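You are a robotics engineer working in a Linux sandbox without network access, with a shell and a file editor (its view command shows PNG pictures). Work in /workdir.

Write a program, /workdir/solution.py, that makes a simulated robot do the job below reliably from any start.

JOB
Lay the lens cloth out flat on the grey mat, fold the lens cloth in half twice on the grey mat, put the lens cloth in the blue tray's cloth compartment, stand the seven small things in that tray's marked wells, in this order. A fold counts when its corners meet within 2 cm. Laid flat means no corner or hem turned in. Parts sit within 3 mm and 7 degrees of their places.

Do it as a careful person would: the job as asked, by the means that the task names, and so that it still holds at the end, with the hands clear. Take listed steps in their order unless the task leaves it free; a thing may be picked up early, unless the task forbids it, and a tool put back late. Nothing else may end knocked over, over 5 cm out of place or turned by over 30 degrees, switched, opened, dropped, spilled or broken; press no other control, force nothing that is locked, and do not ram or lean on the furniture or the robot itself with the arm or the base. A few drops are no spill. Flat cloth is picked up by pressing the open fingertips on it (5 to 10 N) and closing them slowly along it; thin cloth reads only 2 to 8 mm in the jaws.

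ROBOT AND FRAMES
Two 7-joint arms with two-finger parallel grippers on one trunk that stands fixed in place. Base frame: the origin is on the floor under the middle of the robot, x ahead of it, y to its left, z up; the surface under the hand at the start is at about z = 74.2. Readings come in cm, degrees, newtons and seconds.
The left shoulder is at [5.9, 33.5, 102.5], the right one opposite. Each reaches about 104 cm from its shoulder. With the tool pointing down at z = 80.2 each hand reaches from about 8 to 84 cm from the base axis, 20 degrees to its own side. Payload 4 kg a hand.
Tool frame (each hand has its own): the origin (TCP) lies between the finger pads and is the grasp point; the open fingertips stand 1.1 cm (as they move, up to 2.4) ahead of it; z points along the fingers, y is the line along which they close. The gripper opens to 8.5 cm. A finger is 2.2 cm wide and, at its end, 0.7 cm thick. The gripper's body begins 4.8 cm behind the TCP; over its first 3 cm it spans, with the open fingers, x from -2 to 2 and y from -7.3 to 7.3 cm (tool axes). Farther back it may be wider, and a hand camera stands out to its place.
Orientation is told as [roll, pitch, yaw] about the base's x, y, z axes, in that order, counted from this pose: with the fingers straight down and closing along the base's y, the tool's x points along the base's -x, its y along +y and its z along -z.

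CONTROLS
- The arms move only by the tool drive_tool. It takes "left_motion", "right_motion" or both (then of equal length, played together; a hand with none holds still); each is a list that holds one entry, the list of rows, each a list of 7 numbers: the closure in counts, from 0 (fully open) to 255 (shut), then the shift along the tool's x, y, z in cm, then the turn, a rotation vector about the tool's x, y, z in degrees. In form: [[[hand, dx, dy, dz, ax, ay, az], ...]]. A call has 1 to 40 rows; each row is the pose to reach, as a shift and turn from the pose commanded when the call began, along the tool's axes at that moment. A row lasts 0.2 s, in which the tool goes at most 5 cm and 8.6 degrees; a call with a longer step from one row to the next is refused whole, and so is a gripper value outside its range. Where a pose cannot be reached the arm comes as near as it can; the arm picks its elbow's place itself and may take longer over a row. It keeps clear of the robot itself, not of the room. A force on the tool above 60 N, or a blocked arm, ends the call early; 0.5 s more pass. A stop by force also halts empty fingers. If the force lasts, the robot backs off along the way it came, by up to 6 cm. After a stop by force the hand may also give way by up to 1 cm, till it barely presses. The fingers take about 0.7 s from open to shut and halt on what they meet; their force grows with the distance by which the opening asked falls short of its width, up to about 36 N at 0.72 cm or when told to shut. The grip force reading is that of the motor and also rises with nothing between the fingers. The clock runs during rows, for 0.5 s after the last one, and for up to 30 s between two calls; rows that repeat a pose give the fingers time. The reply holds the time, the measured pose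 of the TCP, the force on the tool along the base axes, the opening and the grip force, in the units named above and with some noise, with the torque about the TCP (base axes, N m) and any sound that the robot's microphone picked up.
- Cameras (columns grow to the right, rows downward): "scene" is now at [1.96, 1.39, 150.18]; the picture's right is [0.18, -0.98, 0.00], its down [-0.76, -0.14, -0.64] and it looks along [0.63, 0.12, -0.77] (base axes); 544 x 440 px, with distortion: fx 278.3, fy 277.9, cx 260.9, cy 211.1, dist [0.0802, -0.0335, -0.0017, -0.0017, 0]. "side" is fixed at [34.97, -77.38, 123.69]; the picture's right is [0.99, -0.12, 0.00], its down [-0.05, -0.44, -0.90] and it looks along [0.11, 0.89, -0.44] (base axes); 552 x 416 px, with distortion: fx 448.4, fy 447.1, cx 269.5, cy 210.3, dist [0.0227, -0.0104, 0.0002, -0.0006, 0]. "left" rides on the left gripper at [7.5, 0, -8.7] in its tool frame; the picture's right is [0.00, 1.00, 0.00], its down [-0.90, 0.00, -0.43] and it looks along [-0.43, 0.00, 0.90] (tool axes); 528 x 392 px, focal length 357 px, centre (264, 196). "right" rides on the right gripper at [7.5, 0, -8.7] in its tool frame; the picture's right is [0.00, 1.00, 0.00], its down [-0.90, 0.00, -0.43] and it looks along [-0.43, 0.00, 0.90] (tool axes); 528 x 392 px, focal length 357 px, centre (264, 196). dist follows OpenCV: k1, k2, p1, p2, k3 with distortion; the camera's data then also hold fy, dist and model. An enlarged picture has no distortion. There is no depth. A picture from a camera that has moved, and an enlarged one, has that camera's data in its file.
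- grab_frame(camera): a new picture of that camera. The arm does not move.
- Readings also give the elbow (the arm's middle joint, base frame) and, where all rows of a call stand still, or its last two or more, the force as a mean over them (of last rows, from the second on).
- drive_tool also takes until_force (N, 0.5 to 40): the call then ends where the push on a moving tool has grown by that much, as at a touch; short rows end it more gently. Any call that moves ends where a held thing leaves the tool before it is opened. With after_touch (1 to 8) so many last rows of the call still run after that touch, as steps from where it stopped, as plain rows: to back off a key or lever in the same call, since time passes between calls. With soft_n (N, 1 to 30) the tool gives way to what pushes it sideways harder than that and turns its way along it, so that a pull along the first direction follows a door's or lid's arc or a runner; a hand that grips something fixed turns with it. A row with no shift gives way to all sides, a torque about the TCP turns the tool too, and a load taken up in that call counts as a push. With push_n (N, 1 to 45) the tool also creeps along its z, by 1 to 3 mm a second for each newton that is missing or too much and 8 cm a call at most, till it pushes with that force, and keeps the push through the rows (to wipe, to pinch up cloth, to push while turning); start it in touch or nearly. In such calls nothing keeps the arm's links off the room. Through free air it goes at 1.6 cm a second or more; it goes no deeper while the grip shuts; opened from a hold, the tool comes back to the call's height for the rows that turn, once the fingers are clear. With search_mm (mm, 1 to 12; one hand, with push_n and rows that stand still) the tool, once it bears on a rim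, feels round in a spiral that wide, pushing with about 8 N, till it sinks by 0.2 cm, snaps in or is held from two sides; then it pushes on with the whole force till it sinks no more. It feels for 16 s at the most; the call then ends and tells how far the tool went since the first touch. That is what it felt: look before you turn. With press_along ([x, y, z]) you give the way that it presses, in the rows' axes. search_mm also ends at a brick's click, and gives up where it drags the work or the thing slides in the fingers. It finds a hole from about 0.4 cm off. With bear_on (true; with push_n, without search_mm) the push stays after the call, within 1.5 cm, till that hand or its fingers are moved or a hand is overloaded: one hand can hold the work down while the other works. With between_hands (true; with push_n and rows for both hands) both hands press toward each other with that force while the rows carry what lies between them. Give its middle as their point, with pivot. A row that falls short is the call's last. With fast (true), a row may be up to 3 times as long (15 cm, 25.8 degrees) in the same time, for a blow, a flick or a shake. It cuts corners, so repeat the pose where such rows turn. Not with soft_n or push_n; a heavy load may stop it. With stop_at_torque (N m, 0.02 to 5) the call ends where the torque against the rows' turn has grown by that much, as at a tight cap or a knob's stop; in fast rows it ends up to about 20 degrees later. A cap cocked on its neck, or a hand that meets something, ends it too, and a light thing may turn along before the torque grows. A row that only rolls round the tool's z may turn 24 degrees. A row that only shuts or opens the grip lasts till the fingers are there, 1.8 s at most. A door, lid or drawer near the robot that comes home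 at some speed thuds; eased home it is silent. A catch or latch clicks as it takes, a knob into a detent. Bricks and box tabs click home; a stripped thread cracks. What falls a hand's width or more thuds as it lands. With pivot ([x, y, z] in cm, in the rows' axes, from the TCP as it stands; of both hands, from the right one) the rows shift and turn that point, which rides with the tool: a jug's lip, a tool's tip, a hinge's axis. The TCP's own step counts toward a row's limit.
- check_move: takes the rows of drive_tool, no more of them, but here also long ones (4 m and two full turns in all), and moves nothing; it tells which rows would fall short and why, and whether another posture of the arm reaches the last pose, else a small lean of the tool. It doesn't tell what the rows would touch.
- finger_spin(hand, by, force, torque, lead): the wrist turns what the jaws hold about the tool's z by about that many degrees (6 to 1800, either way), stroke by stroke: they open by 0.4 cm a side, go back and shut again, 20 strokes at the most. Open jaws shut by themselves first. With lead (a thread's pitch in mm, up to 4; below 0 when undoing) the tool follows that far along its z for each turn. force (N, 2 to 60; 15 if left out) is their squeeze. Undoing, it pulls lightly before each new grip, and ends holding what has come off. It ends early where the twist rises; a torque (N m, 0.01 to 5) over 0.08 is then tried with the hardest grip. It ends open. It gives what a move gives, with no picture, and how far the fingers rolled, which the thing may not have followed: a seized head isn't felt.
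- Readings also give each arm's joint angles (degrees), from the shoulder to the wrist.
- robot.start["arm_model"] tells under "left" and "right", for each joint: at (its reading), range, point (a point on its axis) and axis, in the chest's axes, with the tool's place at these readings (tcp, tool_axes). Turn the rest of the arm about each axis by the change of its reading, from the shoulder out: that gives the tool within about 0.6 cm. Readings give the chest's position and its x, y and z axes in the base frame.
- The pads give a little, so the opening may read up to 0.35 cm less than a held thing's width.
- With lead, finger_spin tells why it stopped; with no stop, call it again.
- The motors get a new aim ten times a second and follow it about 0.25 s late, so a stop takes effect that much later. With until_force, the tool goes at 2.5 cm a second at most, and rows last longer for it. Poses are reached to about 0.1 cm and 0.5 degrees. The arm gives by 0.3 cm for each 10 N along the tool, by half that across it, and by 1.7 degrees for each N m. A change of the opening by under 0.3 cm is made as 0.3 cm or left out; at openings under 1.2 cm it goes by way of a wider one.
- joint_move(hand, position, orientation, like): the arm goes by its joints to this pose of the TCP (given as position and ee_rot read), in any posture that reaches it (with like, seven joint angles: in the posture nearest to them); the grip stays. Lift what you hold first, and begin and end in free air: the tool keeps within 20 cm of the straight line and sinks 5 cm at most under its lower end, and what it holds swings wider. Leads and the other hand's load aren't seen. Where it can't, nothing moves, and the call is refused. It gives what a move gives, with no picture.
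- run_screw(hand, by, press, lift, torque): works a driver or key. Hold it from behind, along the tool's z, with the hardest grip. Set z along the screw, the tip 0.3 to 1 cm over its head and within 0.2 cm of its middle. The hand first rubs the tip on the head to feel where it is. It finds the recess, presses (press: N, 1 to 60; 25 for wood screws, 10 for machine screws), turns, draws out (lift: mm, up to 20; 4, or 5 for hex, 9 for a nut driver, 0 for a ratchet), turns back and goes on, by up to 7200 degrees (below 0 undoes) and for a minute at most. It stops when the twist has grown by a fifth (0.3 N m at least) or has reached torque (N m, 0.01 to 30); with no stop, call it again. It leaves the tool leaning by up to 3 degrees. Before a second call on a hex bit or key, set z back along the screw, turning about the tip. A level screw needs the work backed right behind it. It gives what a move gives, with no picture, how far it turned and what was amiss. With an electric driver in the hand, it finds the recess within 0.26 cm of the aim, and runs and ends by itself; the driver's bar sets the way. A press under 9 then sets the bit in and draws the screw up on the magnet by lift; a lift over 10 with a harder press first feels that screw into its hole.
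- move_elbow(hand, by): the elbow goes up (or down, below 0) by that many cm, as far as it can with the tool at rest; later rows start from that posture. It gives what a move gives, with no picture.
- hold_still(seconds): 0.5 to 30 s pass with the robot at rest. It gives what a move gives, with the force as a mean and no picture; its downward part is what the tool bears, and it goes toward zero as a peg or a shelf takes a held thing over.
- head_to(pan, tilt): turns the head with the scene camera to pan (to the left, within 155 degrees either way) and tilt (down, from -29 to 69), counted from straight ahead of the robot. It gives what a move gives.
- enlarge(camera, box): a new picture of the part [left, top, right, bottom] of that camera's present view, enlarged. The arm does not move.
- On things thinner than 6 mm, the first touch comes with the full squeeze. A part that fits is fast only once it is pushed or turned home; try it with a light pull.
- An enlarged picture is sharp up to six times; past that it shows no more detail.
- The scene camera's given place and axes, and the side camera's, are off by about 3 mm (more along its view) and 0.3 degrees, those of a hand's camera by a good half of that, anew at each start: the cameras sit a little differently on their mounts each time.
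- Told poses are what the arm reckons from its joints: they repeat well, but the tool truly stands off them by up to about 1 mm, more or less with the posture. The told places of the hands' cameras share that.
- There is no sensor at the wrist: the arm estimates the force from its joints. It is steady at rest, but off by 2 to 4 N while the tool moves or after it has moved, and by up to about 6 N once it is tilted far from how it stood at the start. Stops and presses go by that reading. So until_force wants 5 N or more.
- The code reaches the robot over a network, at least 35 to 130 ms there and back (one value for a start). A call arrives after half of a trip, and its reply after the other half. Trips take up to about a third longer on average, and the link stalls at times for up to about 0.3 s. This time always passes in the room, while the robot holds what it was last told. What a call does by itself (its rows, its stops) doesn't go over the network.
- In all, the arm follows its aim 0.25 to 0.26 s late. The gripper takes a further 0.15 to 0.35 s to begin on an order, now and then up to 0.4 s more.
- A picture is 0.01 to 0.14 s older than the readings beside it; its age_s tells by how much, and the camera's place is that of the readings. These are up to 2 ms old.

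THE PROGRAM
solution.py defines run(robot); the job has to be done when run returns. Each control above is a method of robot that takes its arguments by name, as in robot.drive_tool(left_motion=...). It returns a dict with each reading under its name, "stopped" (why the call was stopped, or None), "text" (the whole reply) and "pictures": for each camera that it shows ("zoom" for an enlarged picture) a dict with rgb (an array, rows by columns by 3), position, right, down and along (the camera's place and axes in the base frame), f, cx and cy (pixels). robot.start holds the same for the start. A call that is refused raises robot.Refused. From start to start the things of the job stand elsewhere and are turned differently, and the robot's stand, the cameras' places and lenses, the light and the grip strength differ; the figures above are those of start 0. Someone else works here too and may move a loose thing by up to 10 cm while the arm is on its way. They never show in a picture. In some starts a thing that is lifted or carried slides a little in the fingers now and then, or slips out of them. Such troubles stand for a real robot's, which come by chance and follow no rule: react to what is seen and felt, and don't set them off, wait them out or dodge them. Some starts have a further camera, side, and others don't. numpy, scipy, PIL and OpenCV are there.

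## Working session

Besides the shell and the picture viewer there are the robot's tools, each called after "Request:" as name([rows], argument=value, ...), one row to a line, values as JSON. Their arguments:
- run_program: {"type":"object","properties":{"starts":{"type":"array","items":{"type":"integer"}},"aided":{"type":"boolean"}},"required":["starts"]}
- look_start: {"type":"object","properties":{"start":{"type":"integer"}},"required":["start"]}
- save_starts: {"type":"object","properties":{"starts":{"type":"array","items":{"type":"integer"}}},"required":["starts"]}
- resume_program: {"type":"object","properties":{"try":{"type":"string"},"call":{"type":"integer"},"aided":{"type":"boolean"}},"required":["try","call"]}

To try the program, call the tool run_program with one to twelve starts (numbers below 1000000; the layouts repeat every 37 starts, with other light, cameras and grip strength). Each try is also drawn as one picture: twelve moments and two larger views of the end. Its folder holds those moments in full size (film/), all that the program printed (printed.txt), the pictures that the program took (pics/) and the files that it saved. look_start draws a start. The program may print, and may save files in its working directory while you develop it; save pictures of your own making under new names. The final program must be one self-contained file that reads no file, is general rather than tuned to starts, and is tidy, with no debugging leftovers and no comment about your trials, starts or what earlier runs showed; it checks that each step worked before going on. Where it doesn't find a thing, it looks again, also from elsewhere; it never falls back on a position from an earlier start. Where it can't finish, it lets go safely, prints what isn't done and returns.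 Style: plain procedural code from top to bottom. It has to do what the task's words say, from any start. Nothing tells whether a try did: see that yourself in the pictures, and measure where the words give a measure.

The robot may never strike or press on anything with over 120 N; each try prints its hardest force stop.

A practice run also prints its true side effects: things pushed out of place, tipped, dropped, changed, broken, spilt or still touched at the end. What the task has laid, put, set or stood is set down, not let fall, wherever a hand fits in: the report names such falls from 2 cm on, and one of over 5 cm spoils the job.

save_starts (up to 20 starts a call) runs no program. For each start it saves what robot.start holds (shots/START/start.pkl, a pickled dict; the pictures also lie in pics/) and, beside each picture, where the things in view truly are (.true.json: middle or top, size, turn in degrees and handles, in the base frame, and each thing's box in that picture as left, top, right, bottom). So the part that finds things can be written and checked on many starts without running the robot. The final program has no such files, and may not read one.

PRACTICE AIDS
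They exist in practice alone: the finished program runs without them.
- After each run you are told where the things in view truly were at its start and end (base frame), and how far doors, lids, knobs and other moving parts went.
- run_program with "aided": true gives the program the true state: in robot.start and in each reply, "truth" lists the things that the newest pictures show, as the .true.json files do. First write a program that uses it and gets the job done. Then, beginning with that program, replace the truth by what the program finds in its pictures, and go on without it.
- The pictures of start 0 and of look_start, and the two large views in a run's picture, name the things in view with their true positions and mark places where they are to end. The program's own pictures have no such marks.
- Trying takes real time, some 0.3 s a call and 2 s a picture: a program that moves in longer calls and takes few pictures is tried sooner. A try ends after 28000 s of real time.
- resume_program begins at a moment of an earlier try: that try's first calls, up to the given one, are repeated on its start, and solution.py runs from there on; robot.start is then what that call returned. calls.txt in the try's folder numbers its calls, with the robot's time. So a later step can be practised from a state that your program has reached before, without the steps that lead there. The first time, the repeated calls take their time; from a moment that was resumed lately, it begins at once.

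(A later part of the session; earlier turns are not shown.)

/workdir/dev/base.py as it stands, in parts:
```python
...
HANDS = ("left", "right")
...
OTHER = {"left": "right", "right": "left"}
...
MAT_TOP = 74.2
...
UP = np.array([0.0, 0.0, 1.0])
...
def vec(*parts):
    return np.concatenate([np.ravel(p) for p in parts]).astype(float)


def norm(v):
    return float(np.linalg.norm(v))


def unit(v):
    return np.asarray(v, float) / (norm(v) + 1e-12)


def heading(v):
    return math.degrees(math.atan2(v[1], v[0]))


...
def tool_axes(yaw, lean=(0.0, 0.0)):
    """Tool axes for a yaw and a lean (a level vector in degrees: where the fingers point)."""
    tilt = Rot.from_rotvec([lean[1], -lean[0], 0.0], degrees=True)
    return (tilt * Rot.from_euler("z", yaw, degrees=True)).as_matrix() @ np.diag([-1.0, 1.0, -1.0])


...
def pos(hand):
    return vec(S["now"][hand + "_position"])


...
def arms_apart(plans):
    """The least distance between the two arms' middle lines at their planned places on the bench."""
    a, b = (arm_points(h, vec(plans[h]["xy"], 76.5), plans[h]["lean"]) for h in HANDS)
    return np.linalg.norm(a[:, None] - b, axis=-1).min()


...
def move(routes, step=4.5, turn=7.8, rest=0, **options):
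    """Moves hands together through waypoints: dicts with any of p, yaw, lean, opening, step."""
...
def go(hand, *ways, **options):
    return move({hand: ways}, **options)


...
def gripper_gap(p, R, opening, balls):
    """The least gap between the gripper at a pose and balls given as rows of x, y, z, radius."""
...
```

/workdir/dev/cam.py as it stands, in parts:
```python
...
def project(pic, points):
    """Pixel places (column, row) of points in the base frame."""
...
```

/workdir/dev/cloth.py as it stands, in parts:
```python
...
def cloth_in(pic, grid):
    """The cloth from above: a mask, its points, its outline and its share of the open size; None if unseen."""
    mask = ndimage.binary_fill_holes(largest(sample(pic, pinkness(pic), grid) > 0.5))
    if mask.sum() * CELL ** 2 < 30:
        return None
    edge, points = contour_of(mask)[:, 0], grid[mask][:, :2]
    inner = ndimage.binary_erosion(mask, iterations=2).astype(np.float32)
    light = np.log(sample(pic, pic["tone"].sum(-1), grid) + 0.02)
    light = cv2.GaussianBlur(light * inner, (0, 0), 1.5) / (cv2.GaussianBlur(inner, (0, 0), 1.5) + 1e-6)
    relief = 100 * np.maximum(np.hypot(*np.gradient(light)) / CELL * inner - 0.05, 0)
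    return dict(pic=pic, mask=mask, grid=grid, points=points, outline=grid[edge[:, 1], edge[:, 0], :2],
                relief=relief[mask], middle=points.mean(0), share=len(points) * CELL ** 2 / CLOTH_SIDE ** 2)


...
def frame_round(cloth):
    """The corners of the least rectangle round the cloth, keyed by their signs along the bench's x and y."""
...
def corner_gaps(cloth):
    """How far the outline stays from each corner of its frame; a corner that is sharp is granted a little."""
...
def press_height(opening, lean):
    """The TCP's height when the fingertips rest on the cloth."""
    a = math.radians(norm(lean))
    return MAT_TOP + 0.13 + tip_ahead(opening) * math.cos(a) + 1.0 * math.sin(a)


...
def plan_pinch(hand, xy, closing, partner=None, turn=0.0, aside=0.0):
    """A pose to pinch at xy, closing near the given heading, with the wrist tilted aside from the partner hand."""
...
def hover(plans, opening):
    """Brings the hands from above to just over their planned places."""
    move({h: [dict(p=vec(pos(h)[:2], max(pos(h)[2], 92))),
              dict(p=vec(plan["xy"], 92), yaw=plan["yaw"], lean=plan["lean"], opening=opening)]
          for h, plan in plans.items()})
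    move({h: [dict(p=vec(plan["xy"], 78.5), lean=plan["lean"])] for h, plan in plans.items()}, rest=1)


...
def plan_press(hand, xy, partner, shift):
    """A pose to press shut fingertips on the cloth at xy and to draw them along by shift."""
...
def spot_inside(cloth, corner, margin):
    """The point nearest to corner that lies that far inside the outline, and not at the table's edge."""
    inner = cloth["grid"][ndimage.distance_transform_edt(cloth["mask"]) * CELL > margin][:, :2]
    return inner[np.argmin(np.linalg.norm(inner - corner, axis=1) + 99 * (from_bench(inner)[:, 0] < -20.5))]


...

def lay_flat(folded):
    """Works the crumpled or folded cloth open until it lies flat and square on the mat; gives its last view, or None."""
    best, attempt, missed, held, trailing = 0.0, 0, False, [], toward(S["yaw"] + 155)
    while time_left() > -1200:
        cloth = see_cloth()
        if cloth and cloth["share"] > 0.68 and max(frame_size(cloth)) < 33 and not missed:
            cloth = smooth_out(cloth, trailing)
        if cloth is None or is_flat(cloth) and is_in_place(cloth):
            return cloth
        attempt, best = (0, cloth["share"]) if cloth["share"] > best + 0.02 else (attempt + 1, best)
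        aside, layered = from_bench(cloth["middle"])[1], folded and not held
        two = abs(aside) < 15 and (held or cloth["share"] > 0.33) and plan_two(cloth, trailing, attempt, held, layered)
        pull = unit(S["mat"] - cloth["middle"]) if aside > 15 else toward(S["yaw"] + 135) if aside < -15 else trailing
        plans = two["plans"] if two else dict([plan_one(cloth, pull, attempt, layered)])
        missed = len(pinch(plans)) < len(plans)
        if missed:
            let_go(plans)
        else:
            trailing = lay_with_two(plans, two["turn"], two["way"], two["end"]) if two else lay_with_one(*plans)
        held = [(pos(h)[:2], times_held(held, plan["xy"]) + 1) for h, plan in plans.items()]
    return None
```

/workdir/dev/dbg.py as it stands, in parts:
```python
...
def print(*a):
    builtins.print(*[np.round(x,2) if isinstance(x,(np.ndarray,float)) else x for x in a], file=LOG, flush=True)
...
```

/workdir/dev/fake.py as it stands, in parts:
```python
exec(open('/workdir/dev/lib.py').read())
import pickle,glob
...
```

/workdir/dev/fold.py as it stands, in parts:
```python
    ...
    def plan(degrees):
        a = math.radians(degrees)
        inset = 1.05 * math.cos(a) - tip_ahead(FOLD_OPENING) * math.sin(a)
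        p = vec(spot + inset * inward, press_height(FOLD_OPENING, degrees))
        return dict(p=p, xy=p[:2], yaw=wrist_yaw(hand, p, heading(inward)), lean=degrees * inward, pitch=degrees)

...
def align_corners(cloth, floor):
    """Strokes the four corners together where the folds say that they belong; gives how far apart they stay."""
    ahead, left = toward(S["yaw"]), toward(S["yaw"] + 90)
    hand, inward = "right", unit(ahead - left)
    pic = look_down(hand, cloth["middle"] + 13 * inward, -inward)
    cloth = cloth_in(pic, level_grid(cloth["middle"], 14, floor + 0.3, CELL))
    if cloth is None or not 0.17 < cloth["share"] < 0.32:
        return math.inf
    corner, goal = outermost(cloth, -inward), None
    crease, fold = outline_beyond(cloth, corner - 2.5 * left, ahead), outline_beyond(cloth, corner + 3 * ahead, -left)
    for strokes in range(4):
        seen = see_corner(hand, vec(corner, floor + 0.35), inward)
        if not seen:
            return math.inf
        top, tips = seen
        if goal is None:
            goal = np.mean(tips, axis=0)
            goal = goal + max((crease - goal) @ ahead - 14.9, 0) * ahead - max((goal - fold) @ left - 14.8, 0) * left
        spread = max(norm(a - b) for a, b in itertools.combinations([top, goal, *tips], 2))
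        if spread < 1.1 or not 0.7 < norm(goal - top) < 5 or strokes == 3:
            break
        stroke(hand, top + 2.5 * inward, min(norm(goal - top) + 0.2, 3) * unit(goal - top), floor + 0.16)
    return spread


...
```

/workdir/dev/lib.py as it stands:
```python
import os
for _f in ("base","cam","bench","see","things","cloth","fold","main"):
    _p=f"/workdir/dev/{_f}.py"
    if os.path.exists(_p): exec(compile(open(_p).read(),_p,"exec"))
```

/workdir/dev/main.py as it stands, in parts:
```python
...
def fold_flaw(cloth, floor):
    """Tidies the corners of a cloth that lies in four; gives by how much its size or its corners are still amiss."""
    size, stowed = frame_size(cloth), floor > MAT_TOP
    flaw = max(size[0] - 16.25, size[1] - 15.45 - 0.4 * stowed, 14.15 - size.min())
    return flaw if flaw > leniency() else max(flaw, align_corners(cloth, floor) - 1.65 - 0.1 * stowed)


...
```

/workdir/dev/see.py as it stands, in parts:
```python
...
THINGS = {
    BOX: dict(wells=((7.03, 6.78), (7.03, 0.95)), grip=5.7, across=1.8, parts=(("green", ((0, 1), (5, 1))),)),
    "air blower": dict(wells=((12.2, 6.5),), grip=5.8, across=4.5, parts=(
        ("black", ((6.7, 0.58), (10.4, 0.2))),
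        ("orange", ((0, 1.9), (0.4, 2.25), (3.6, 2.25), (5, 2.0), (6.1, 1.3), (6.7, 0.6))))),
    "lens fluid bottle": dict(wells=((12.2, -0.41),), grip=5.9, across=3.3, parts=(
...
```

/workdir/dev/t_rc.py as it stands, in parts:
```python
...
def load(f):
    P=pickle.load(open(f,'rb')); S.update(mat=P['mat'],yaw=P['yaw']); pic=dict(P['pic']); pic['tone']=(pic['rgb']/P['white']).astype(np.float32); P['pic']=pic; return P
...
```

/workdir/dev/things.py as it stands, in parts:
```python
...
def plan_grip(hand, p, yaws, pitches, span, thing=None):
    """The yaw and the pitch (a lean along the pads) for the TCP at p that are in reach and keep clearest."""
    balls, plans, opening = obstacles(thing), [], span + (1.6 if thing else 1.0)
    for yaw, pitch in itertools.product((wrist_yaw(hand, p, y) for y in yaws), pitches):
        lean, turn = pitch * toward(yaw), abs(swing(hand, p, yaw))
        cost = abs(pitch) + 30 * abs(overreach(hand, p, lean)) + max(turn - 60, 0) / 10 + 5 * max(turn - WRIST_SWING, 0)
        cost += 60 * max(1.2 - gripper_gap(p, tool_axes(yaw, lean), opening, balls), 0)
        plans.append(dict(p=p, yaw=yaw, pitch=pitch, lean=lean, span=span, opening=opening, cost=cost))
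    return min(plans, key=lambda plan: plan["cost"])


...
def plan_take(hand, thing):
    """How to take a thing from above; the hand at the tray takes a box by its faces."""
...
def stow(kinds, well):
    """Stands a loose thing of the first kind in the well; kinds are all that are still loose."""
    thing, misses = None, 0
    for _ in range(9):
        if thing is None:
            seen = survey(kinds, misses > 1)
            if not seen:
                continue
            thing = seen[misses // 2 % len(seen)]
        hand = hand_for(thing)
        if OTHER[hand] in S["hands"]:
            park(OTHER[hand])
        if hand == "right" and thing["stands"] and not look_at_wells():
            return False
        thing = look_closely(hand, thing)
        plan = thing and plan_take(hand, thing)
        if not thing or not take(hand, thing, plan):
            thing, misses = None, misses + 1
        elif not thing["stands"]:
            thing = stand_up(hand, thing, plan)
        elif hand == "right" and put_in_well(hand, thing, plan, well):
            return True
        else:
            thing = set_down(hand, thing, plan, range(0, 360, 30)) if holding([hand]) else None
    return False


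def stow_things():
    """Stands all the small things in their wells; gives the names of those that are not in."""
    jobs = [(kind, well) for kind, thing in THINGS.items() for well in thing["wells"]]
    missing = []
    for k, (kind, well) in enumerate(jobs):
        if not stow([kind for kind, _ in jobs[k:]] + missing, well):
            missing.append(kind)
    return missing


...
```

```bash
cd /workdir; for s in 1018 1030 1009; do echo == $s; tac runs/090_start$s/log.txt | sed -n '/RESULT/,/FLAT/{p;/FLAT/q}' | tac | cut -c1-150; done; ls runs/090_start1018 | head -40; ls runs/090_start1018/pics | wc -l
```

```text
== 1018
t=300 rt=858 lay_flat FLAT
t=315 rt=914 pinch ['left', 'right'] of ['left', 'right'] w [0.28, 0.24]
t=333 rt=1017 see_cloth 11 share 0.49 size [15.65 30.03] at [ 3.1 -0.8]
t=337 rt=1025 see_corner left top [-3.2 14.6] tips [[0.1, 0.0]]
t=342 rt=1033 see_corner right top [ -5.  -14.7] tips [[-0.0, 0.2], [2.1, -0.6]]
t=351 rt=1057 stroke [ 2.1 -0.6]
t=355 rt=1066 see_corner right top [ -3.1 -15.3] tips [[-0.0, 0.2]]
t=357 rt=1072 see_corner left top [-3.6 14.1] tips [[0.1, 0.1]]
t=357 rt=1072 square_up GAP 0.19
t=360 rt=1079 see_cloth 12 share 0.48 size [15.21 30.16] at [ 3.6 -0.8]
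t=371 rt=1095 see_hems [0. 0.]
t=377 rt=1119 see_hems [0. 0.]
t=383 rt=1140 see_hems [1.02 0.75]
t=388 rt=1159 see_hems [1.38 1.2 ]
t=402 rt=1237 press_and_shut {'right': (0.32, 22), 'left': (0.68, 18)}
t=424 rt=1375 see_cloth 13 share 0.25 size [16.  15.2] at [ 5.2 -0.2]
t=435 rt=1392 see_corner right top [0.2 6.7] tips [[-3.1, 0.2]]
t=448 rt=1423 stroke [-2.9  0.2]
t=454 rt=1434 see_corner right top [-2.5  6.6] tips [[-0.9, 0.3]]
t=454 rt=1434 align_corners SPREAD 0.96
t=454 rt=1434 fold_flaw MAT FLAW -0.25 size [16.  15.2] len 0.00
t=466 rt=1454 see_cloth 14 share 0.24 size [16.06 15.25] at [4.7 0.1]
t=478 rt=1502 scoop w 0.72
t=496 rt=1607 see_cloth 15 share 0.23 size [15.6 14.8] at [ -6.1 -32.5]
t=506 rt=1623 see_corner right top [-12.2 -26.7] tips [[-1.1, 1.5], [-2.0, 1.0]]
t=518 rt=1651 stroke [-1.6  1.4]
t=526 rt=1662 see_corner right top [-13.8 -25.5] tips [[-1.3, 0.7]]
t=526 rt=1662 align_corners SPREAD 1.63
t=526 rt=1662 fold_flaw TRAY FLAW -0.12 size [15.6 14.8] len 0.00
t=526 rt=1662 fold_and_stow RESULT -0.12
== 1030
t=768 rt=2635 lay_flat FLAT
t=782 rt=2666 pinch ['left', 'right'] of ['left', 'right'] w [0.22, 0.22]
t=800 rt=2732 see_cloth 25 share 0.50 size [15.52 30.79] at [3.4 1.2]
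t=805 rt=2739 see_corner left top [-2.6 16.2] tips [[-2.2, -1.2], [-0.1, 0.1]]
t=814 rt=2762 stroke [-2.2 -1.2]
t=818 rt=2767 see_corner left top [-3.8 15.5] tips [[-1.0, -0.2]]
t=828 rt=2784 stroke [-1.  -0.2]
t=831 rt=2790 see_corner left top [-4.6 15.2] tips [[-0.3, 0.1]]
t=836 rt=2797 see_corner right top [ -2.7 -12.9] tips [[0.1, -1.4]]
t=846 rt=2815 stroke [ 0.1 -1.4]
t=849 rt=2821 see_corner right top [ -2.7 -14.5] tips [[-0.1, 0.0]]
t=852 rt=2825 see_corner left top [-4.8 15.2] tips [[-0.0, 0.1]]
t=852 rt=2825 square_up GAP 0.12
t=856 rt=2831 see_cloth 26 share 0.48 size [14.94 30.02] at [3.  0.5]
t=867 rt=2843 see_hems [0.39 0.27]
t=873 rt=2856 see_hems [1.26 1.05]
t=887 rt=2901 press_and_shut {'right': (0.33, 22), 'left': (0.3, 18)}
t=913 rt=2990 see_cloth 27 share 0.25 size [15.6 15. ] at [ 3.4 -0.8]
t=925 rt=3004 see_corner right top [-2.6  6. ] tips [[-1.7, 0.4]]
t=938 rt=3025 stroke [-1.9  0.5]
t=943 rt=3032 see_corner right top [-5.   5.8] tips [[-0.5, 0.8]]
t=956 rt=3056 stroke [0.8 0.8]
t=961 rt=3065 see_corner right top [-4.4  6.6] tips [[-0.7, 0.4]]
t=961 rt=3065 align_corners SPREAD 0.93
t=961 rt=3065 fold_flaw MAT FLAW -0.45 size [15.6 15. ] len 0.00
t=991 rt=3100 see_cloth 28 share 0.25 size [15.57 15.12] at [ 2.7 -0.1]
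t=1003 rt=3136 scoop w 0.59
t=1017 rt=3215 see_cloth 29 share 0.24 size [15.4 15. ] at [ -5.6 -33.4]
t=1027 rt=3229 see_corner right top [-12.9 -27.6] tips [[-0.5, 1.6]]
t=1041 rt=3262 stroke [-0.5  1.8]
t=1049 rt=3272 see_corner right top [-13.6 -26.6] tips [[0.1, 0.5]]
t=1049 rt=3272 align_corners SPREAD 0.56
t=1049 rt=3272 fold_flaw TRAY FLAW -0.85 size [15.4 15. ] len 0.00
t=1049 rt=3272 fold_and_stow RESULT -0.85
== 1009
t=1145 rt=3939 lay_flat FLAT
t=1160 rt=3987 pinch ['left', 'right'] of ['left', 'right'] w [0.97, 0.22]
t=1180 rt=4070 see_cloth 33 share 0.50 size [15.36 30.14] at [-8.1  1. ]
t=1184 rt=4076 see_corner left top [-15.9  14.7] tips [[3.0, 1.3], [-0.0, 0.1]]
t=1194 rt=4101 stroke [2.3 1. ]
t=1198 rt=4108 see_corner left top [-13.9  15.7] tips [[-0.1, 0.2]]
t=1203 rt=4114 see_corner right top [-14.8 -13.5] tips [[-0.0, -0.3]]
t=1203 rt=4114 square_up GAP 0.32
t=1207 rt=4120 see_cloth 34 share 0.48 size [14.82 29.78] at [-7.4  1.3]
t=1218 rt=4133 see_hems [0.72 0.39]
t=1224 rt=4147 see_hems [0.78 1.32]
t=1229 rt=4161 see_hems [1.29 1.65]
t=1245 rt=4219 press_and_shut {'right': (0.4, 22), 'left': (0.29, 18)}
t=1285 rt=4379 see_cloth 35 share 0.23 size [14.8 14.6] at [-6.5 -0.5]
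t=1296 rt=4393 see_corner right top [-12.5   6.2] tips [[-1.3, 0.2]]
t=1309 rt=4420 stroke [-1.5  0.2]
t=1315 rt=4429 see_corner right top [-14.1   6.5] tips [[0.0, 0.1]]
t=1315 rt=4429 align_corners SPREAD 0.28
t=1315 rt=4429 fold_flaw MAT FLAW -0.45 size [14.8 14.6] len 0.00
t=1328 rt=4448 see_cloth 36 share 0.23 size [15.2 14.8] at [-6.7 -0.3]
t=1343 rt=4522 scoop w 0.43
t=1357 rt=4595 see_cloth 37 share 0.23 size [15.54 14.78] at [ -5.9 -33.6]
t=1368 rt=4608 see_corner right top [-12.7 -27.3] tips [[0.1, 1.3]]
t=1381 rt=4633 stroke [0.1 1.5]
t=1389 rt=4643 see_corner right top [-12.6 -25.9] tips [[0.1, 0.6]]
t=1389 rt=4643 align_corners SPREAD 0.71
t=1389 rt=4643 fold_flaw TRAY FLAW -0.63 size [15.54 14.78] len 0.00
t=1389 rt=4643 fold_and_stow RESULT -0.63
calls.txt
film
film.png
log.txt
pics
printed.txt
solution.py
v001.png
v002.png
v003.png
v004.png
v005.png
v006.png
v007.png
v008.png
v009.png
v010.png
v011.png
v012.png
v013.png
v014.png
v015.png
504
```

```bash
cd /workdir; cat > /tmp/v.py <<'EOF'
import cv2,glob,numpy as np,sys
def sheet(fs,w,n,out):
    ims=[cv2.imread(f) for f in fs]; ims=[cv2.resize(i,(w,int(w*ims[0].shape[0]/ims[0].shape[1])),interpolation=cv2.INTER_AREA) for i in ims]
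    while len(ims)%n: ims.append(ims[0]*0)
    cv2.imwrite(out,np.vstack([np.hstack(ims[i:i+n]) for i in range(0,len(ims),n)]))
sheet(sorted(glob.glob('runs/090_start1027/v*.png'))[-70:],150,12,'/tmp/a.png')
sheet(sorted(glob.glob('runs/090_start1006/v*.png'))[-48:],150,12,'/tmp/b.png')
a,b=cv2.imread('/tmp/a.png'),cv2.imread('/tmp/b.png'); cv2.imwrite('/tmp/a.png',np.vstack([a,b]))
EOF
python3 /tmp/v.py; awk '$2+0>=0' runs/090_start1018/calls.txt | sed -n 1,5p | cut -c1-200; grep -nE "10(4[2-9]|[5-9][0-9])\.|110[0-9]\." runs/090_start1018/calls.txt | cut -c1-220 | head -50; ls runs/090_start1018/pics | tail -5; grep -E "take False|put_in_well False|stand_up" runs/090_*/log.txt | grep -v 1018
```

```text
1 0.1 s grab_frame
2 5.3 s joint_move
3 15.8 s joint_move
4 17.0 s head_to
5 17.1 s grab_frame
467:467 1044.0 s drive_tool
468:468 1044.1 s grab_frame
469:469 1044.2 s enlarge
470:470 1048.0 s drive_tool
471:471 1048.8 s drive_tool
472:472 1051.2 s drive_tool
473:473 1051.3 s grab_frame
474:474 1057.1 s drive_tool
475:475 1057.2 s grab_frame
476:476 1060.7 s drive_tool
477:477 1060.8 s grab_frame
478:478 1063.9 s drive_tool
479:479 1067.1 s drive_tool
480:480 1068.9 s drive_tool
481:481 1070.6 s drive_tool
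482:482 1075.1 s drive_tool
483:483 1075.2 s grab_frame
484:484 1075.3 s enlarge
485:485 1080.8 s drive_tool
486:486 1081.7 s drive_tool
487:487 1084.1 s drive_tool
488:488 1084.2 s grab_frame
489:489 1090.0 s drive_tool
490:490 1090.1 s grab_frame
491:491 1093.6 s drive_tool
492:492 1093.7 s grab_frame
493:493 1097.0 s drive_tool
494:494 1100.1 s drive_tool
495:495 1101.9 s drive_tool
496:496 1103.5 s drive_tool
497:497 1108.0 s drive_tool
498:498 1108.1 s grab_frame
499:499 1108.3 s enlarge
794_right.png
796_right.json
796_right.png
798_right.json
798_right.png
runs/090_start1000/log.txt:t=3835 rt=11377 put_in_well False pen torch
```

View /tmp/a.png

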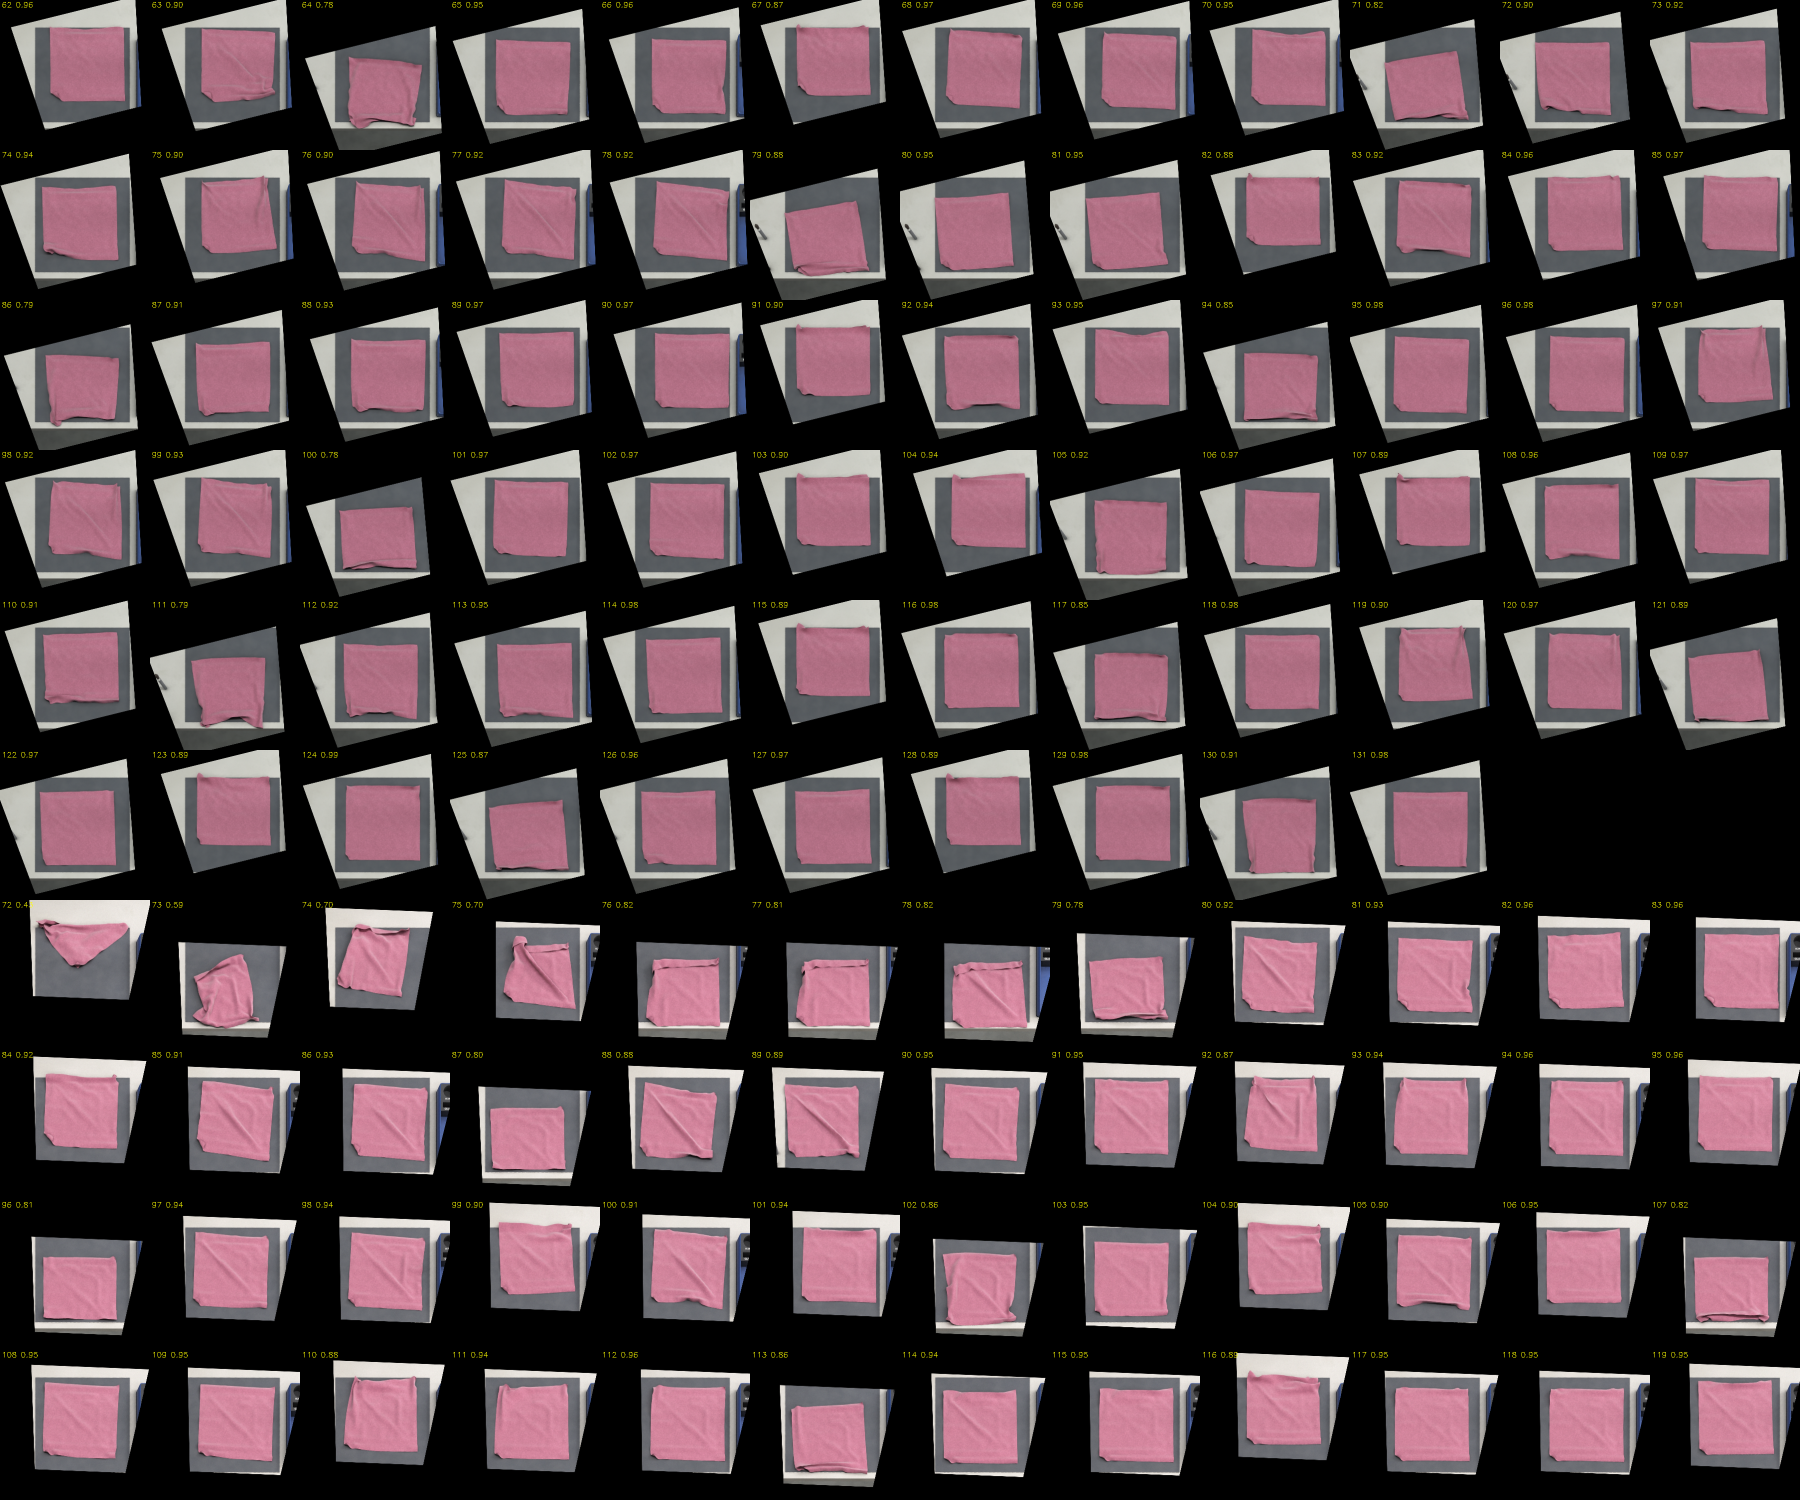

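View /workdir/runs/090_start1018/film.png

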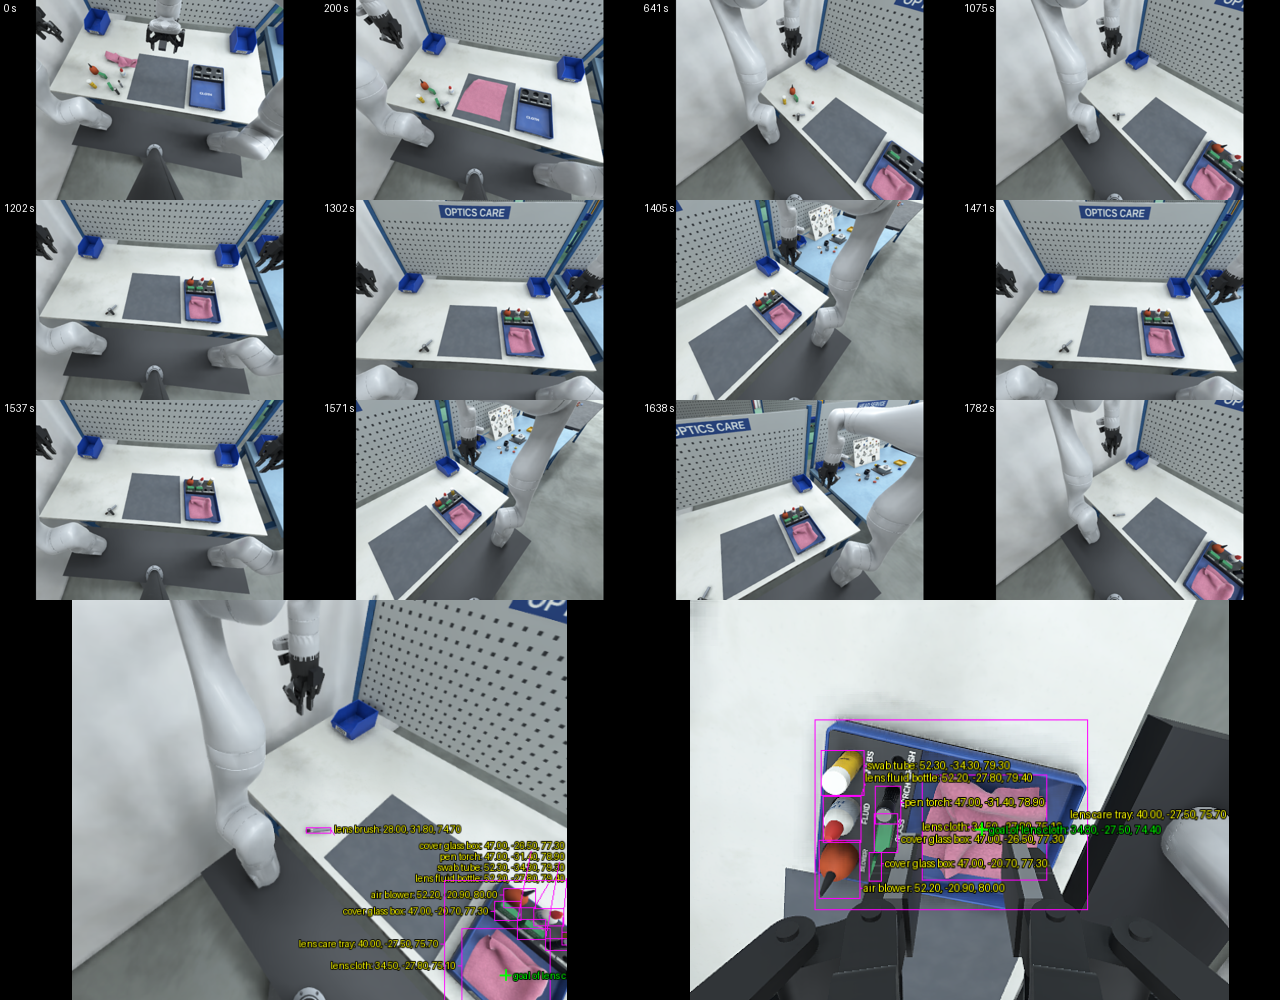

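```bash
cd /workdir; cat > /tmp/g.py <<'EOF'
import re,glob,itertools,numpy as np,ast
T={1000:1.2,1003:.6,1009:1.8,1012:1.1,1015:1.0,1018:3.5,1021:1.1,1024:1.7,1030:3.0,1033:1.2}
for f in sorted(glob.glob('runs/090_*/log.txt')):
    s=int(f[14:18]); looks=[]; out=[]
    for l in open(f):
        if 'see_cloth' in l: looks=[]
        m=re.search(r'see_corner right top \[(.*?)\] tips (.*)',l)
        if m:
            top=np.array(m.group(1).split(),float); tips=[top+t for t in ast.literal_eval(m.group(2))]; looks.append([top]+tips)
        m=re.search(r'fold_flaw (\w+) FLAW (\S+) size (\[.*\])',l)
        if m and looks:
            sp=[max(np.linalg.norm(a-b) for a,b in itertools.combinations(p,2)) for p in looks]
            print(s,m.group(1),m.group(2),m.group(3),np.round(sp,1),'first',[(t-looks[0][0]).round(1).tolist() for t in looks[0][1:]],'top0-last %.1f'%max(np.linalg.norm(looks[0][0]-p) for p in looks[-1]))
    print('   TRUE',T.get(s))
EOF
python3 /tmp/g.py; grep -m3 survey runs/090_start1018/log.txt | sed 's/np.float32//g' | cut -c1-420
python3 - <<'EOF'
import cv2,glob,numpy as np
ims=[]
for s in (1027,1006):
    fs=sorted(glob.glob('/workdir/runs/090_start%d/pics/*_zoom.png'%s),key=lambda f:int(f.split('/')[-1].split('_')[0]))
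    ims.append(np.hstack([cv2.resize(cv2.imread(fs[k]),(544,440)) for k in (-36,-25,-2)]))
cv2.imwrite('/tmp/a.png',np.vstack(ims))
EOF
```

```text
1000 MAT -0.22 [15.38 15.23] [1.1 0.5] first [[-1.1, -0.3]] top0-last 2.0
1000 MAT -0.35 [15.6 14.8] [1.4 1.3] first [[-1.3, 0.5]] top0-last 1.8
1000 TRAY 0.17 [15.18 15.13] [2.  1.9] first [[-0.8, 1.8]] top0-last 3.8
1000 MAT 0.42 [16.6 14.2] [2.7 2. ] first [[-0.1, -0.1], [-2.5, -0.9]] top0-last 2.8
1000 TRAY -0.39 [15.86 14.99] [2.6 1.1] first [[-2.5, -0.8]] top0-last 2.9
   TRUE 1.2
1003 MAT -0.55 [15.19 14.7 ] [2.3 0.8] first [[-2.3, 0.3]] top0-last 2.3
1003 TRAY -0.65 [14.82 15.2 ] [1.7 0.9] first [[-0.9, 1.4]] top0-last 2.2
   TRUE 0.6
1006 MAT -0.20 [16.04 14.82] [2.3 1.1] first [[-2.3, -0.3]] top0-last 3.5
1006 TRAY 1.21 [15.3  15.16] [3.] first [[0.9, 1.2], [-1.7, -0.2]] top0-last 1.7
1006 MAT -0.05 [14.8 15.4] [1.5 0.2] first [[-1.0, 1.1]] top0-last 1.9
   TRUE None
1009 MAT 0.49 [15.19 15.17] [3.9 1.6 1.9] first [[1.1, 1.1], [-2.4, -0.7]] top0-last 2.8
1009 MAT -0.45 [14.8 14.6] [1.3 0.1] first [[-1.3, 0.2]] top0-last 1.6
1009 TRAY -0.63 [15.54 14.78] [1.3 0.6] first [[0.1, 1.3]] top0-last 2.0
   TRUE 1.8
1012 MAT -0.05 [15.8 15.4] [2.6 1.4] first [[-2.6, -0.1]] top0-last 4.0
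1012 MAT 0.16 [15.11 15.61] [2.  0.5] first [[-2.0, -0.1]] top0-last 2.5
1012 MAT -0.41 [15.74 15.04] [1.5 0.4] first [[-1.5, -0.1]] top0-last 2.4
1012 TRAY 1.12 [15.07 16.97] [3.4 1. ] first [[0.1, 3.4], [-0.8, 2.9]] top0-last 3.4
   TRUE 1.1
1015 MAT -0.62 [14.98 14.77] [2.1 1. ] first [[-1.8, 1.0]] top0-last 2.8
1015 TRAY 0.74 [15.56 15.06] [2.5] first [[-0.3, 1.8], [-0.4, -0.7]] top0-last 1.8
1015 MAT -0.55 [14.82 14.7 ] [0.1] first [[-0.1, 0.0]] top0-last 0.1
1015 TRAY -0.65 [14.8 15. ] [0.3] first [[-0.1, 0.3]] top0-last 0.3
   TRUE 1.0
1018 MAT -0.25 [16.  15.2] [3.1 0.9] first [[-3.1, 0.2]] top0-last 3.6
1018 TRAY -0.12 [15.6 14.8] [2.2 1.5] first [[-1.1, 1.5], [-2.0, 1.0]] top0-last 3.5
   TRUE 3.5
1021 MAT -0.34 [15.73 14.89] [1.3] first [[0.1, 1.3]] top0-last 1.3
1021 TRAY -0.03 [15.32 15.82] [1.6 1. ] first [[-0.2, 1.6], [-0.7, 1.3]] top0-last 1.5
   TRUE 1.1
1024 MAT -0.47 [15.78 14.94] [1.8 0.8] first [[-0.2, 0.6], [-1.8, 0.0]] top0-last 1.9
1024 TRAY -0.03 [14.66 15.82] [1.7 0.9] first [[-0.1, 1.7]] top0-last 2.1
   TRUE 1.7
1027 MAT -0.45 [15.4 15. ] [0.3] first [[-0.2, 0.2]] top0-last 0.3
1027 TRAY 0.23 [16.  15.8] [4.4 2. ] first [[1.6, 4.1], [1.2, 3.5], [0.5, 3.1], [-0.5, 2.1]] top0-last 4.1
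   TRUE None
1030 MAT -0.45 [15.6 15. ] [1.7 0.9 0.8] first [[-1.7, 0.4]] top0-last 2.7
1030 TRAY -0.85 [15.4 15. ] [1.7 0.5] first [[-0.5, 1.6]] top0-last 1.6
   TRUE 3.0
1033 MAT -0.52 [15.31 14.67] [1.4 0.2] first [[-1.4, 0.0]] top0-last 1.7
1033 TRAY -0.05 [15.6 14.2] [1.] first [[0.7, 0.7], [-0.1, 0.5]] top0-last 1.0
   TRUE 1.2
t=58 rt=73 survey [('pen torch', [-15.9, 25.2], (0.33)), ('cover glass box', [-12.8, 30.6], (0.42)), ('cover glass box', [-6.0, 38.3], (0.32)), ('lens fluid bottle', [-2.2, 25.2], (0.36)), ('swab tube', [-14.0, 41.8], (0.41)), ('air blower', [-3.0, 45.4], (0.46)), ('lens brush', [-10.5, 24.4], (0.58))]
t=541 rt=1685 survey [('pen torch', [-15.8, 25.3], (0.33)), ('cover glass box', [-13.0, 30.5], (0.43)), ('cover glass box', [-6.0, 38.3], (0.33)), ('lens fluid bottle', [-2.3, 25.2], (0.34)), ('swab tube', [-14.0, 41.8], (0.41)), ('air blower', [-2.9, 45.4], (0.49)), ('lens brush', [-13.6, 27.0], (0.44))]
t=641 rt=1822 survey [('pen torch', [-15.8, 25.3], (0.32)), ('cover glass box', [-6.0, 38.3], (0.32)), ('lens fluid bottle', [-2.3, 25.2], (0.35)), ('swab tube', [-14.0, 41.8], (0.41)), ('air blower', [-3.0, 45.3], (0.48)), ('lens brush', [-13.6, 27.0], (0.43))]
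```

View /tmp/a.png

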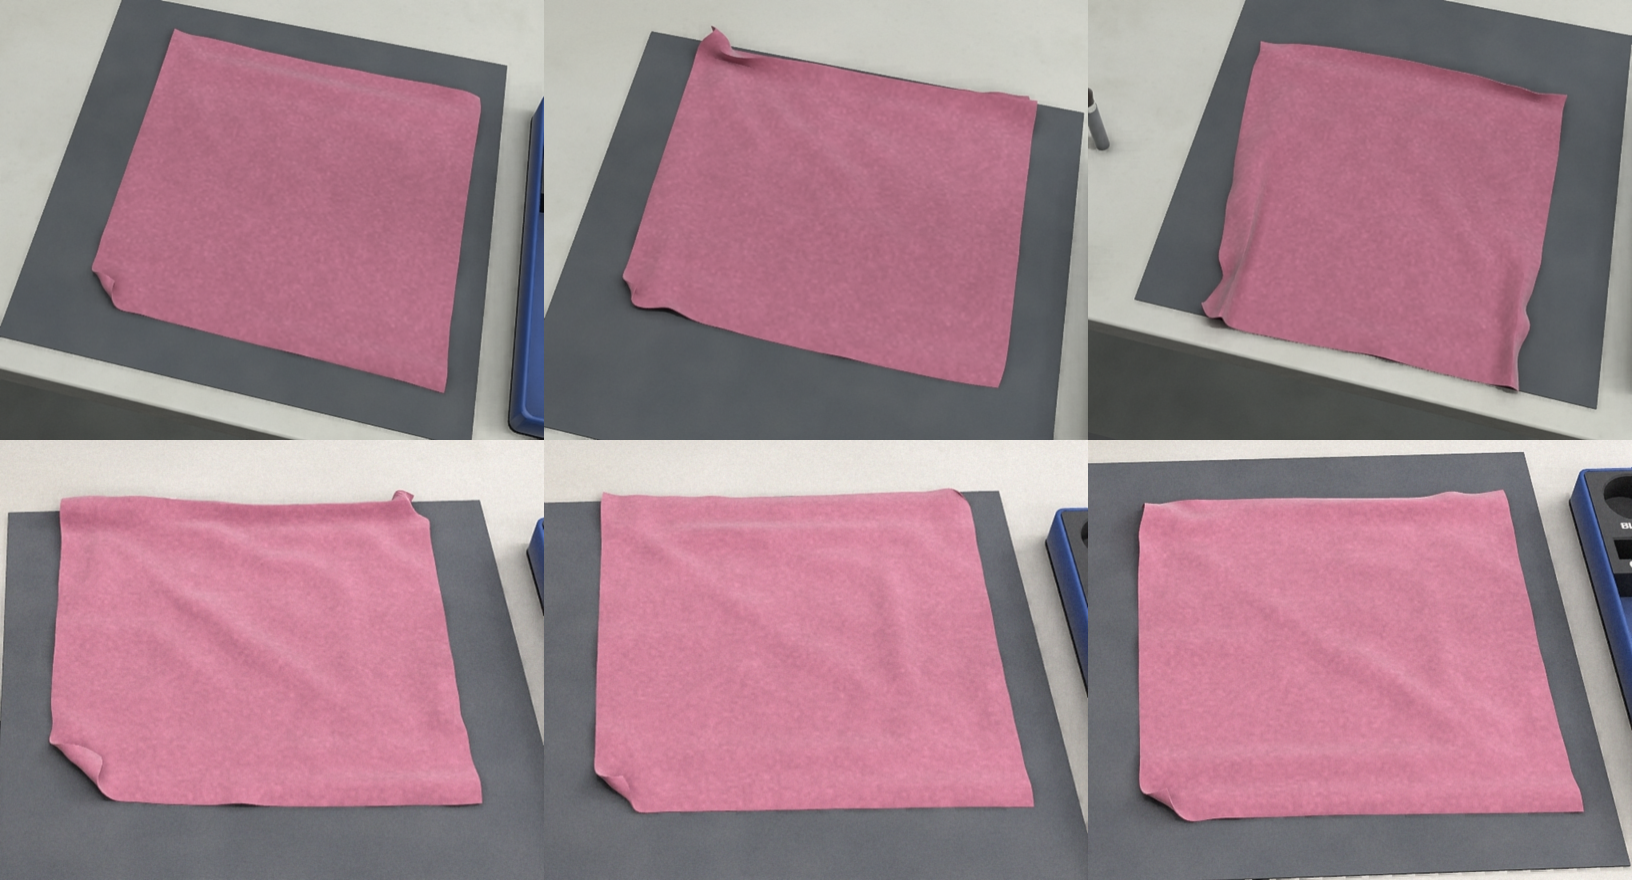

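```bash
cd /workdir; cat > /tmp/k.py <<'EOF'
exec(open('/workdir/dev/lib.py').read())
import glob,json
fs=sorted(glob.glob('/workdir/runs/090_start1018/pics/*_scene.png'),key=lambda f:int(f.split('/')[-1].split('_')[0]))[:24]; ims=[]
for f in fs:
    im=cv2.imread(f); j=json.load(open(f[:-3]+'json')); j={k:(np.array(v) if isinstance(v,list) else v) for k,v in j.items()}
    try: u,v=project(j,vec(36,27,77)).astype(int)
    except Exception as e: print(j.keys()); raise
    c=cv2.getRectSubPix(im,(150,120),(float(u),float(v))); c=cv2.resize(c,(300,240),interpolation=cv2.INTER_CUBIC); cv2.putText(c,f.split('/')[-1][:3],(3,16),0,0.6,(0,255,255),2); ims.append(c)
cv2.imwrite('/tmp/a.png',np.vstack([np.hstack(ims[i:i+6]) for i in range(0,24,6)]))
EOF
python3 /tmp/k.py; sed -n 2,32p runs/090_start1018/log.txt | cut -c1-110
cd dev; python3 - <<'EOF'
def ed(f,*pairs):
    s=open(f).read()
    for a,b in pairs:
        assert s.count(a)==1,(f,a,s.count(a)); s=s.replace(a,b)
    open(f,'w').write(s)
ed('cloth.py',('''def lay_flat(folded):''','''def pull_ear(cloth):
    """Pins the cloth with one hand while the other nips the corner that is turned over and draws it outward."""
    gaps = corner_gaps(cloth)
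    key = max(gaps, key=gaps.get)
    corner, hand = frame_round(cloth)[key], HANDS[key[1] < 0]
    out, ear = unit(corner - cloth["middle"]), spot_inside(cloth, corner, 0.7)
    end, anchor = corner + 1.5 * out, cloth["middle"] - 7 * out
    nip, pin = plan_pinch(hand, end, heading(out), anchor), plan_press(OTHER[hand], anchor, ear, vec(0, 0))
    if nip["cost"] > 120 or arms_apart({hand: {**nip, "xy": ear}, OTHER[hand]: pin}) < 16.5:
        return
    hover({OTHER[hand]: pin}, 0)
    go(OTHER[hand], dict(p=pos(OTHER[hand]) - 4 * UP, step=0.5), until_force=6)
    ear, z = ear - 2.4 * np.radians(nip["lean"]), press_height(0, nip["lean"]) + 0.2
    hover({hand: {**nip, "xy": ear}}, 4)
    go(hand, dict(p=vec(ear, z), step=1), dict(opening=0), rest=4)
    go(hand, dict(p=vec(end, z + 0.3), step=0.4), until_force=6)
    go(hand, dict(opening=4), rest=3)
    move({h: [dict(p=pos(h) + 10 * UP)] for h in HANDS})


def lay_flat(folded):'''),
('''        aside, layered =''','''        if attempt >= 2 and attempt % 3 != 1 and cloth["share"] > 0.88 and max(corner_gaps(cloth).values()) > 1.3:
            pull_ear(cloth)
            continue
        aside, layered ='''))
ed('fold.py',("not 0.7 < norm(goal - top) < 5 or","not 0.7 < norm(goal - top) < (5 if floor > MAT_TOP else 2.8) or"))
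ed('main.py',("15.45 - 0.4 * stowed","15.45 - 0.65 * stowed"),("- 1.65 - 0.1 * stowed)","- 1.5)"))
ed('things.py',('''        plan = thing and plan_take(hand, thing)
''','''        plan = thing and plan_take(hand, thing)
        if thing and not thing["stands"] and plan["gap"] < 0.3 and len(kinds) > 1:
            return False
'''),
('''        cost += 60 * max(1.2 - gripper_gap(p, tool_axes(yaw, lean), opening, balls), 0)
        plans.append(dict(p=p, yaw=yaw, pitch=pitch, lean=lean, span=span, opening=opening, cost=cost))''',
'''        gap = gripper_gap(p, tool_axes(yaw, lean), opening, balls)
        cost += 60 * max(1.2 - gap, 0)
        plans.append(dict(p=p, yaw=yaw, pitch=pitch, lean=lean, span=span, opening=opening, gap=gap, cost=cost))'''),
('''    """Stands a loose thing of the first kind in the well; kinds are all that are still loose."""''',
'''    """Stands a loose thing of the first kind in the well, unless it lies hemmed in; kinds are all that are still loose."""'''),
('''    """Stands all the small things in their wells; gives the names of those that are not in."""
    jobs = [(kind, well) for kind, thing in THINGS.items() for well in thing["wells"]]
    missing = []
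    for k, (kind, well) in enumerate(jobs):
        if not stow([kind for kind, _ in jobs[k:]] + missing, well):
            missing.append(kind)
    return missing''','''    """Stands all the small things in their wells, with a second round for those left; gives the names of those not in."""
    jobs = [(kind, well) for kind, thing in THINGS.items() for well in thing["wells"]]
    for _ in range(2):
        for job in list(jobs):
            jobs.remove(job)
            if not stow([kind for kind, _ in [job] + jobs], job[1]):
                jobs.append(job)
    return [kind for kind, _ in jobs]'''),
("            thing = seen[misses // 2 % len(seen)]\n","""            seen = [t for t in seen if t["score"] > 0.8 * seen[0]["score"]]
            thing = seen[misses // 2 % len(seen)]
"""))
EOF
grep -n "def distinct" -A10 see.py
```

```text
t=62 rt=80 see_cloth 1 share 0.20 size [10.5  26.04] at [10.3 30.8]
t=77 rt=143 pinch ['left'] of ['left'] w [0.32]
t=98 rt=241 see_cloth 2 share 0.41 size [17.1  30.47] at [2.1 3. ]
t=113 rt=303 pinch ['left', 'right'] of ['left', 'right'] w [0.24, 0.84]
t=137 rt=381 see_cloth 3 share 0.77 size [28.99 29.76] at [9.4 1.9]
t=151 rt=420 drag_side [-1.  0.] 4.4
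t=155 rt=430 see_cloth 4 share 0.83 size [29.82 29.28] at [5.8 3.4]
t=174 rt=488 drag_side [ 0. -1.] 3.8
t=183 rt=506 see_cloth 5 share 0.87 size [29.63 29.71] at [2.8 0.7]
t=196 rt=551 drag_side [-1.  0.] 3.1
t=200 rt=561 see_cloth 6 share 0.91 size [29.89 29.8 ] at [0.5 1.6]
t=217 rt=608 drag_side [ 0. -1.] 3.0
t=225 rt=624 see_cloth 7 share 0.93 size [29.4 30.2] at [ 0.2 -0.6]
t=238 rt=655 drag_side [-1.  0.] 3.6
t=241 rt=663 see_cloth 8 share 0.94 size [30.2 29.8] at [-2.8 -0.2]
t=258 rt=704 pinch ['left', 'right'] of ['left', 'right'] w [1.12, 0.2]
t=283 rt=799 see_cloth 9 share 0.87 size [28.63 30.01] at [-4.7 -0.3]
t=296 rt=850 drag_side [1. 0.] 5.1
t=300 rt=858 see_cloth 10 share 0.98 size [29.8 29.8] at [-1.  -0.3]
t=300 rt=858 lay_flat FLAT
t=315 rt=914 pinch ['left', 'right'] of ['left', 'right'] w [0.28, 0.24]
t=333 rt=1017 see_cloth 11 share 0.49 size [15.65 30.03] at [ 3.1 -0.8]
t=337 rt=1025 see_corner left top [-3.2 14.6] tips [[0.1, 0.0]]
t=342 rt=1033 see_corner right top [ -5.  -14.7] tips [[-0.0, 0.2], [2.1, -0.6]]
t=351 rt=1057 stroke [ 2.1 -0.6]
t=355 rt=1066 see_corner right top [ -3.1 -15.3] tips [[-0.0, 0.2]]
t=357 rt=1072 see_corner left top [-3.6 14.1] tips [[0.1, 0.1]]
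t=357 rt=1072 square_up GAP 0.19
t=360 rt=1079 see_cloth 12 share 0.48 size [15.21 30.16] at [ 3.6 -0.8]
t=371 rt=1095 see_hems [0. 0.]
t=377 rt=1119 see_hems [0. 0.]
229:def distinct(things):
230-    """The sightings from the best down, without those that lie on a better one."""
231-    kept = []
232-    for thing in sorted(things, key=lambda t: -t["score"]):
233-        if all(norm(thing["xy"] - other["xy"]) > 2.5 for other in kept):
234-            kept.append(thing)
235-    return kept
236-
237-
238-def survey(kinds, thorough=False):
239-    """Looks over the bench from the head for these loose things and notes the best sighting of each."""
```

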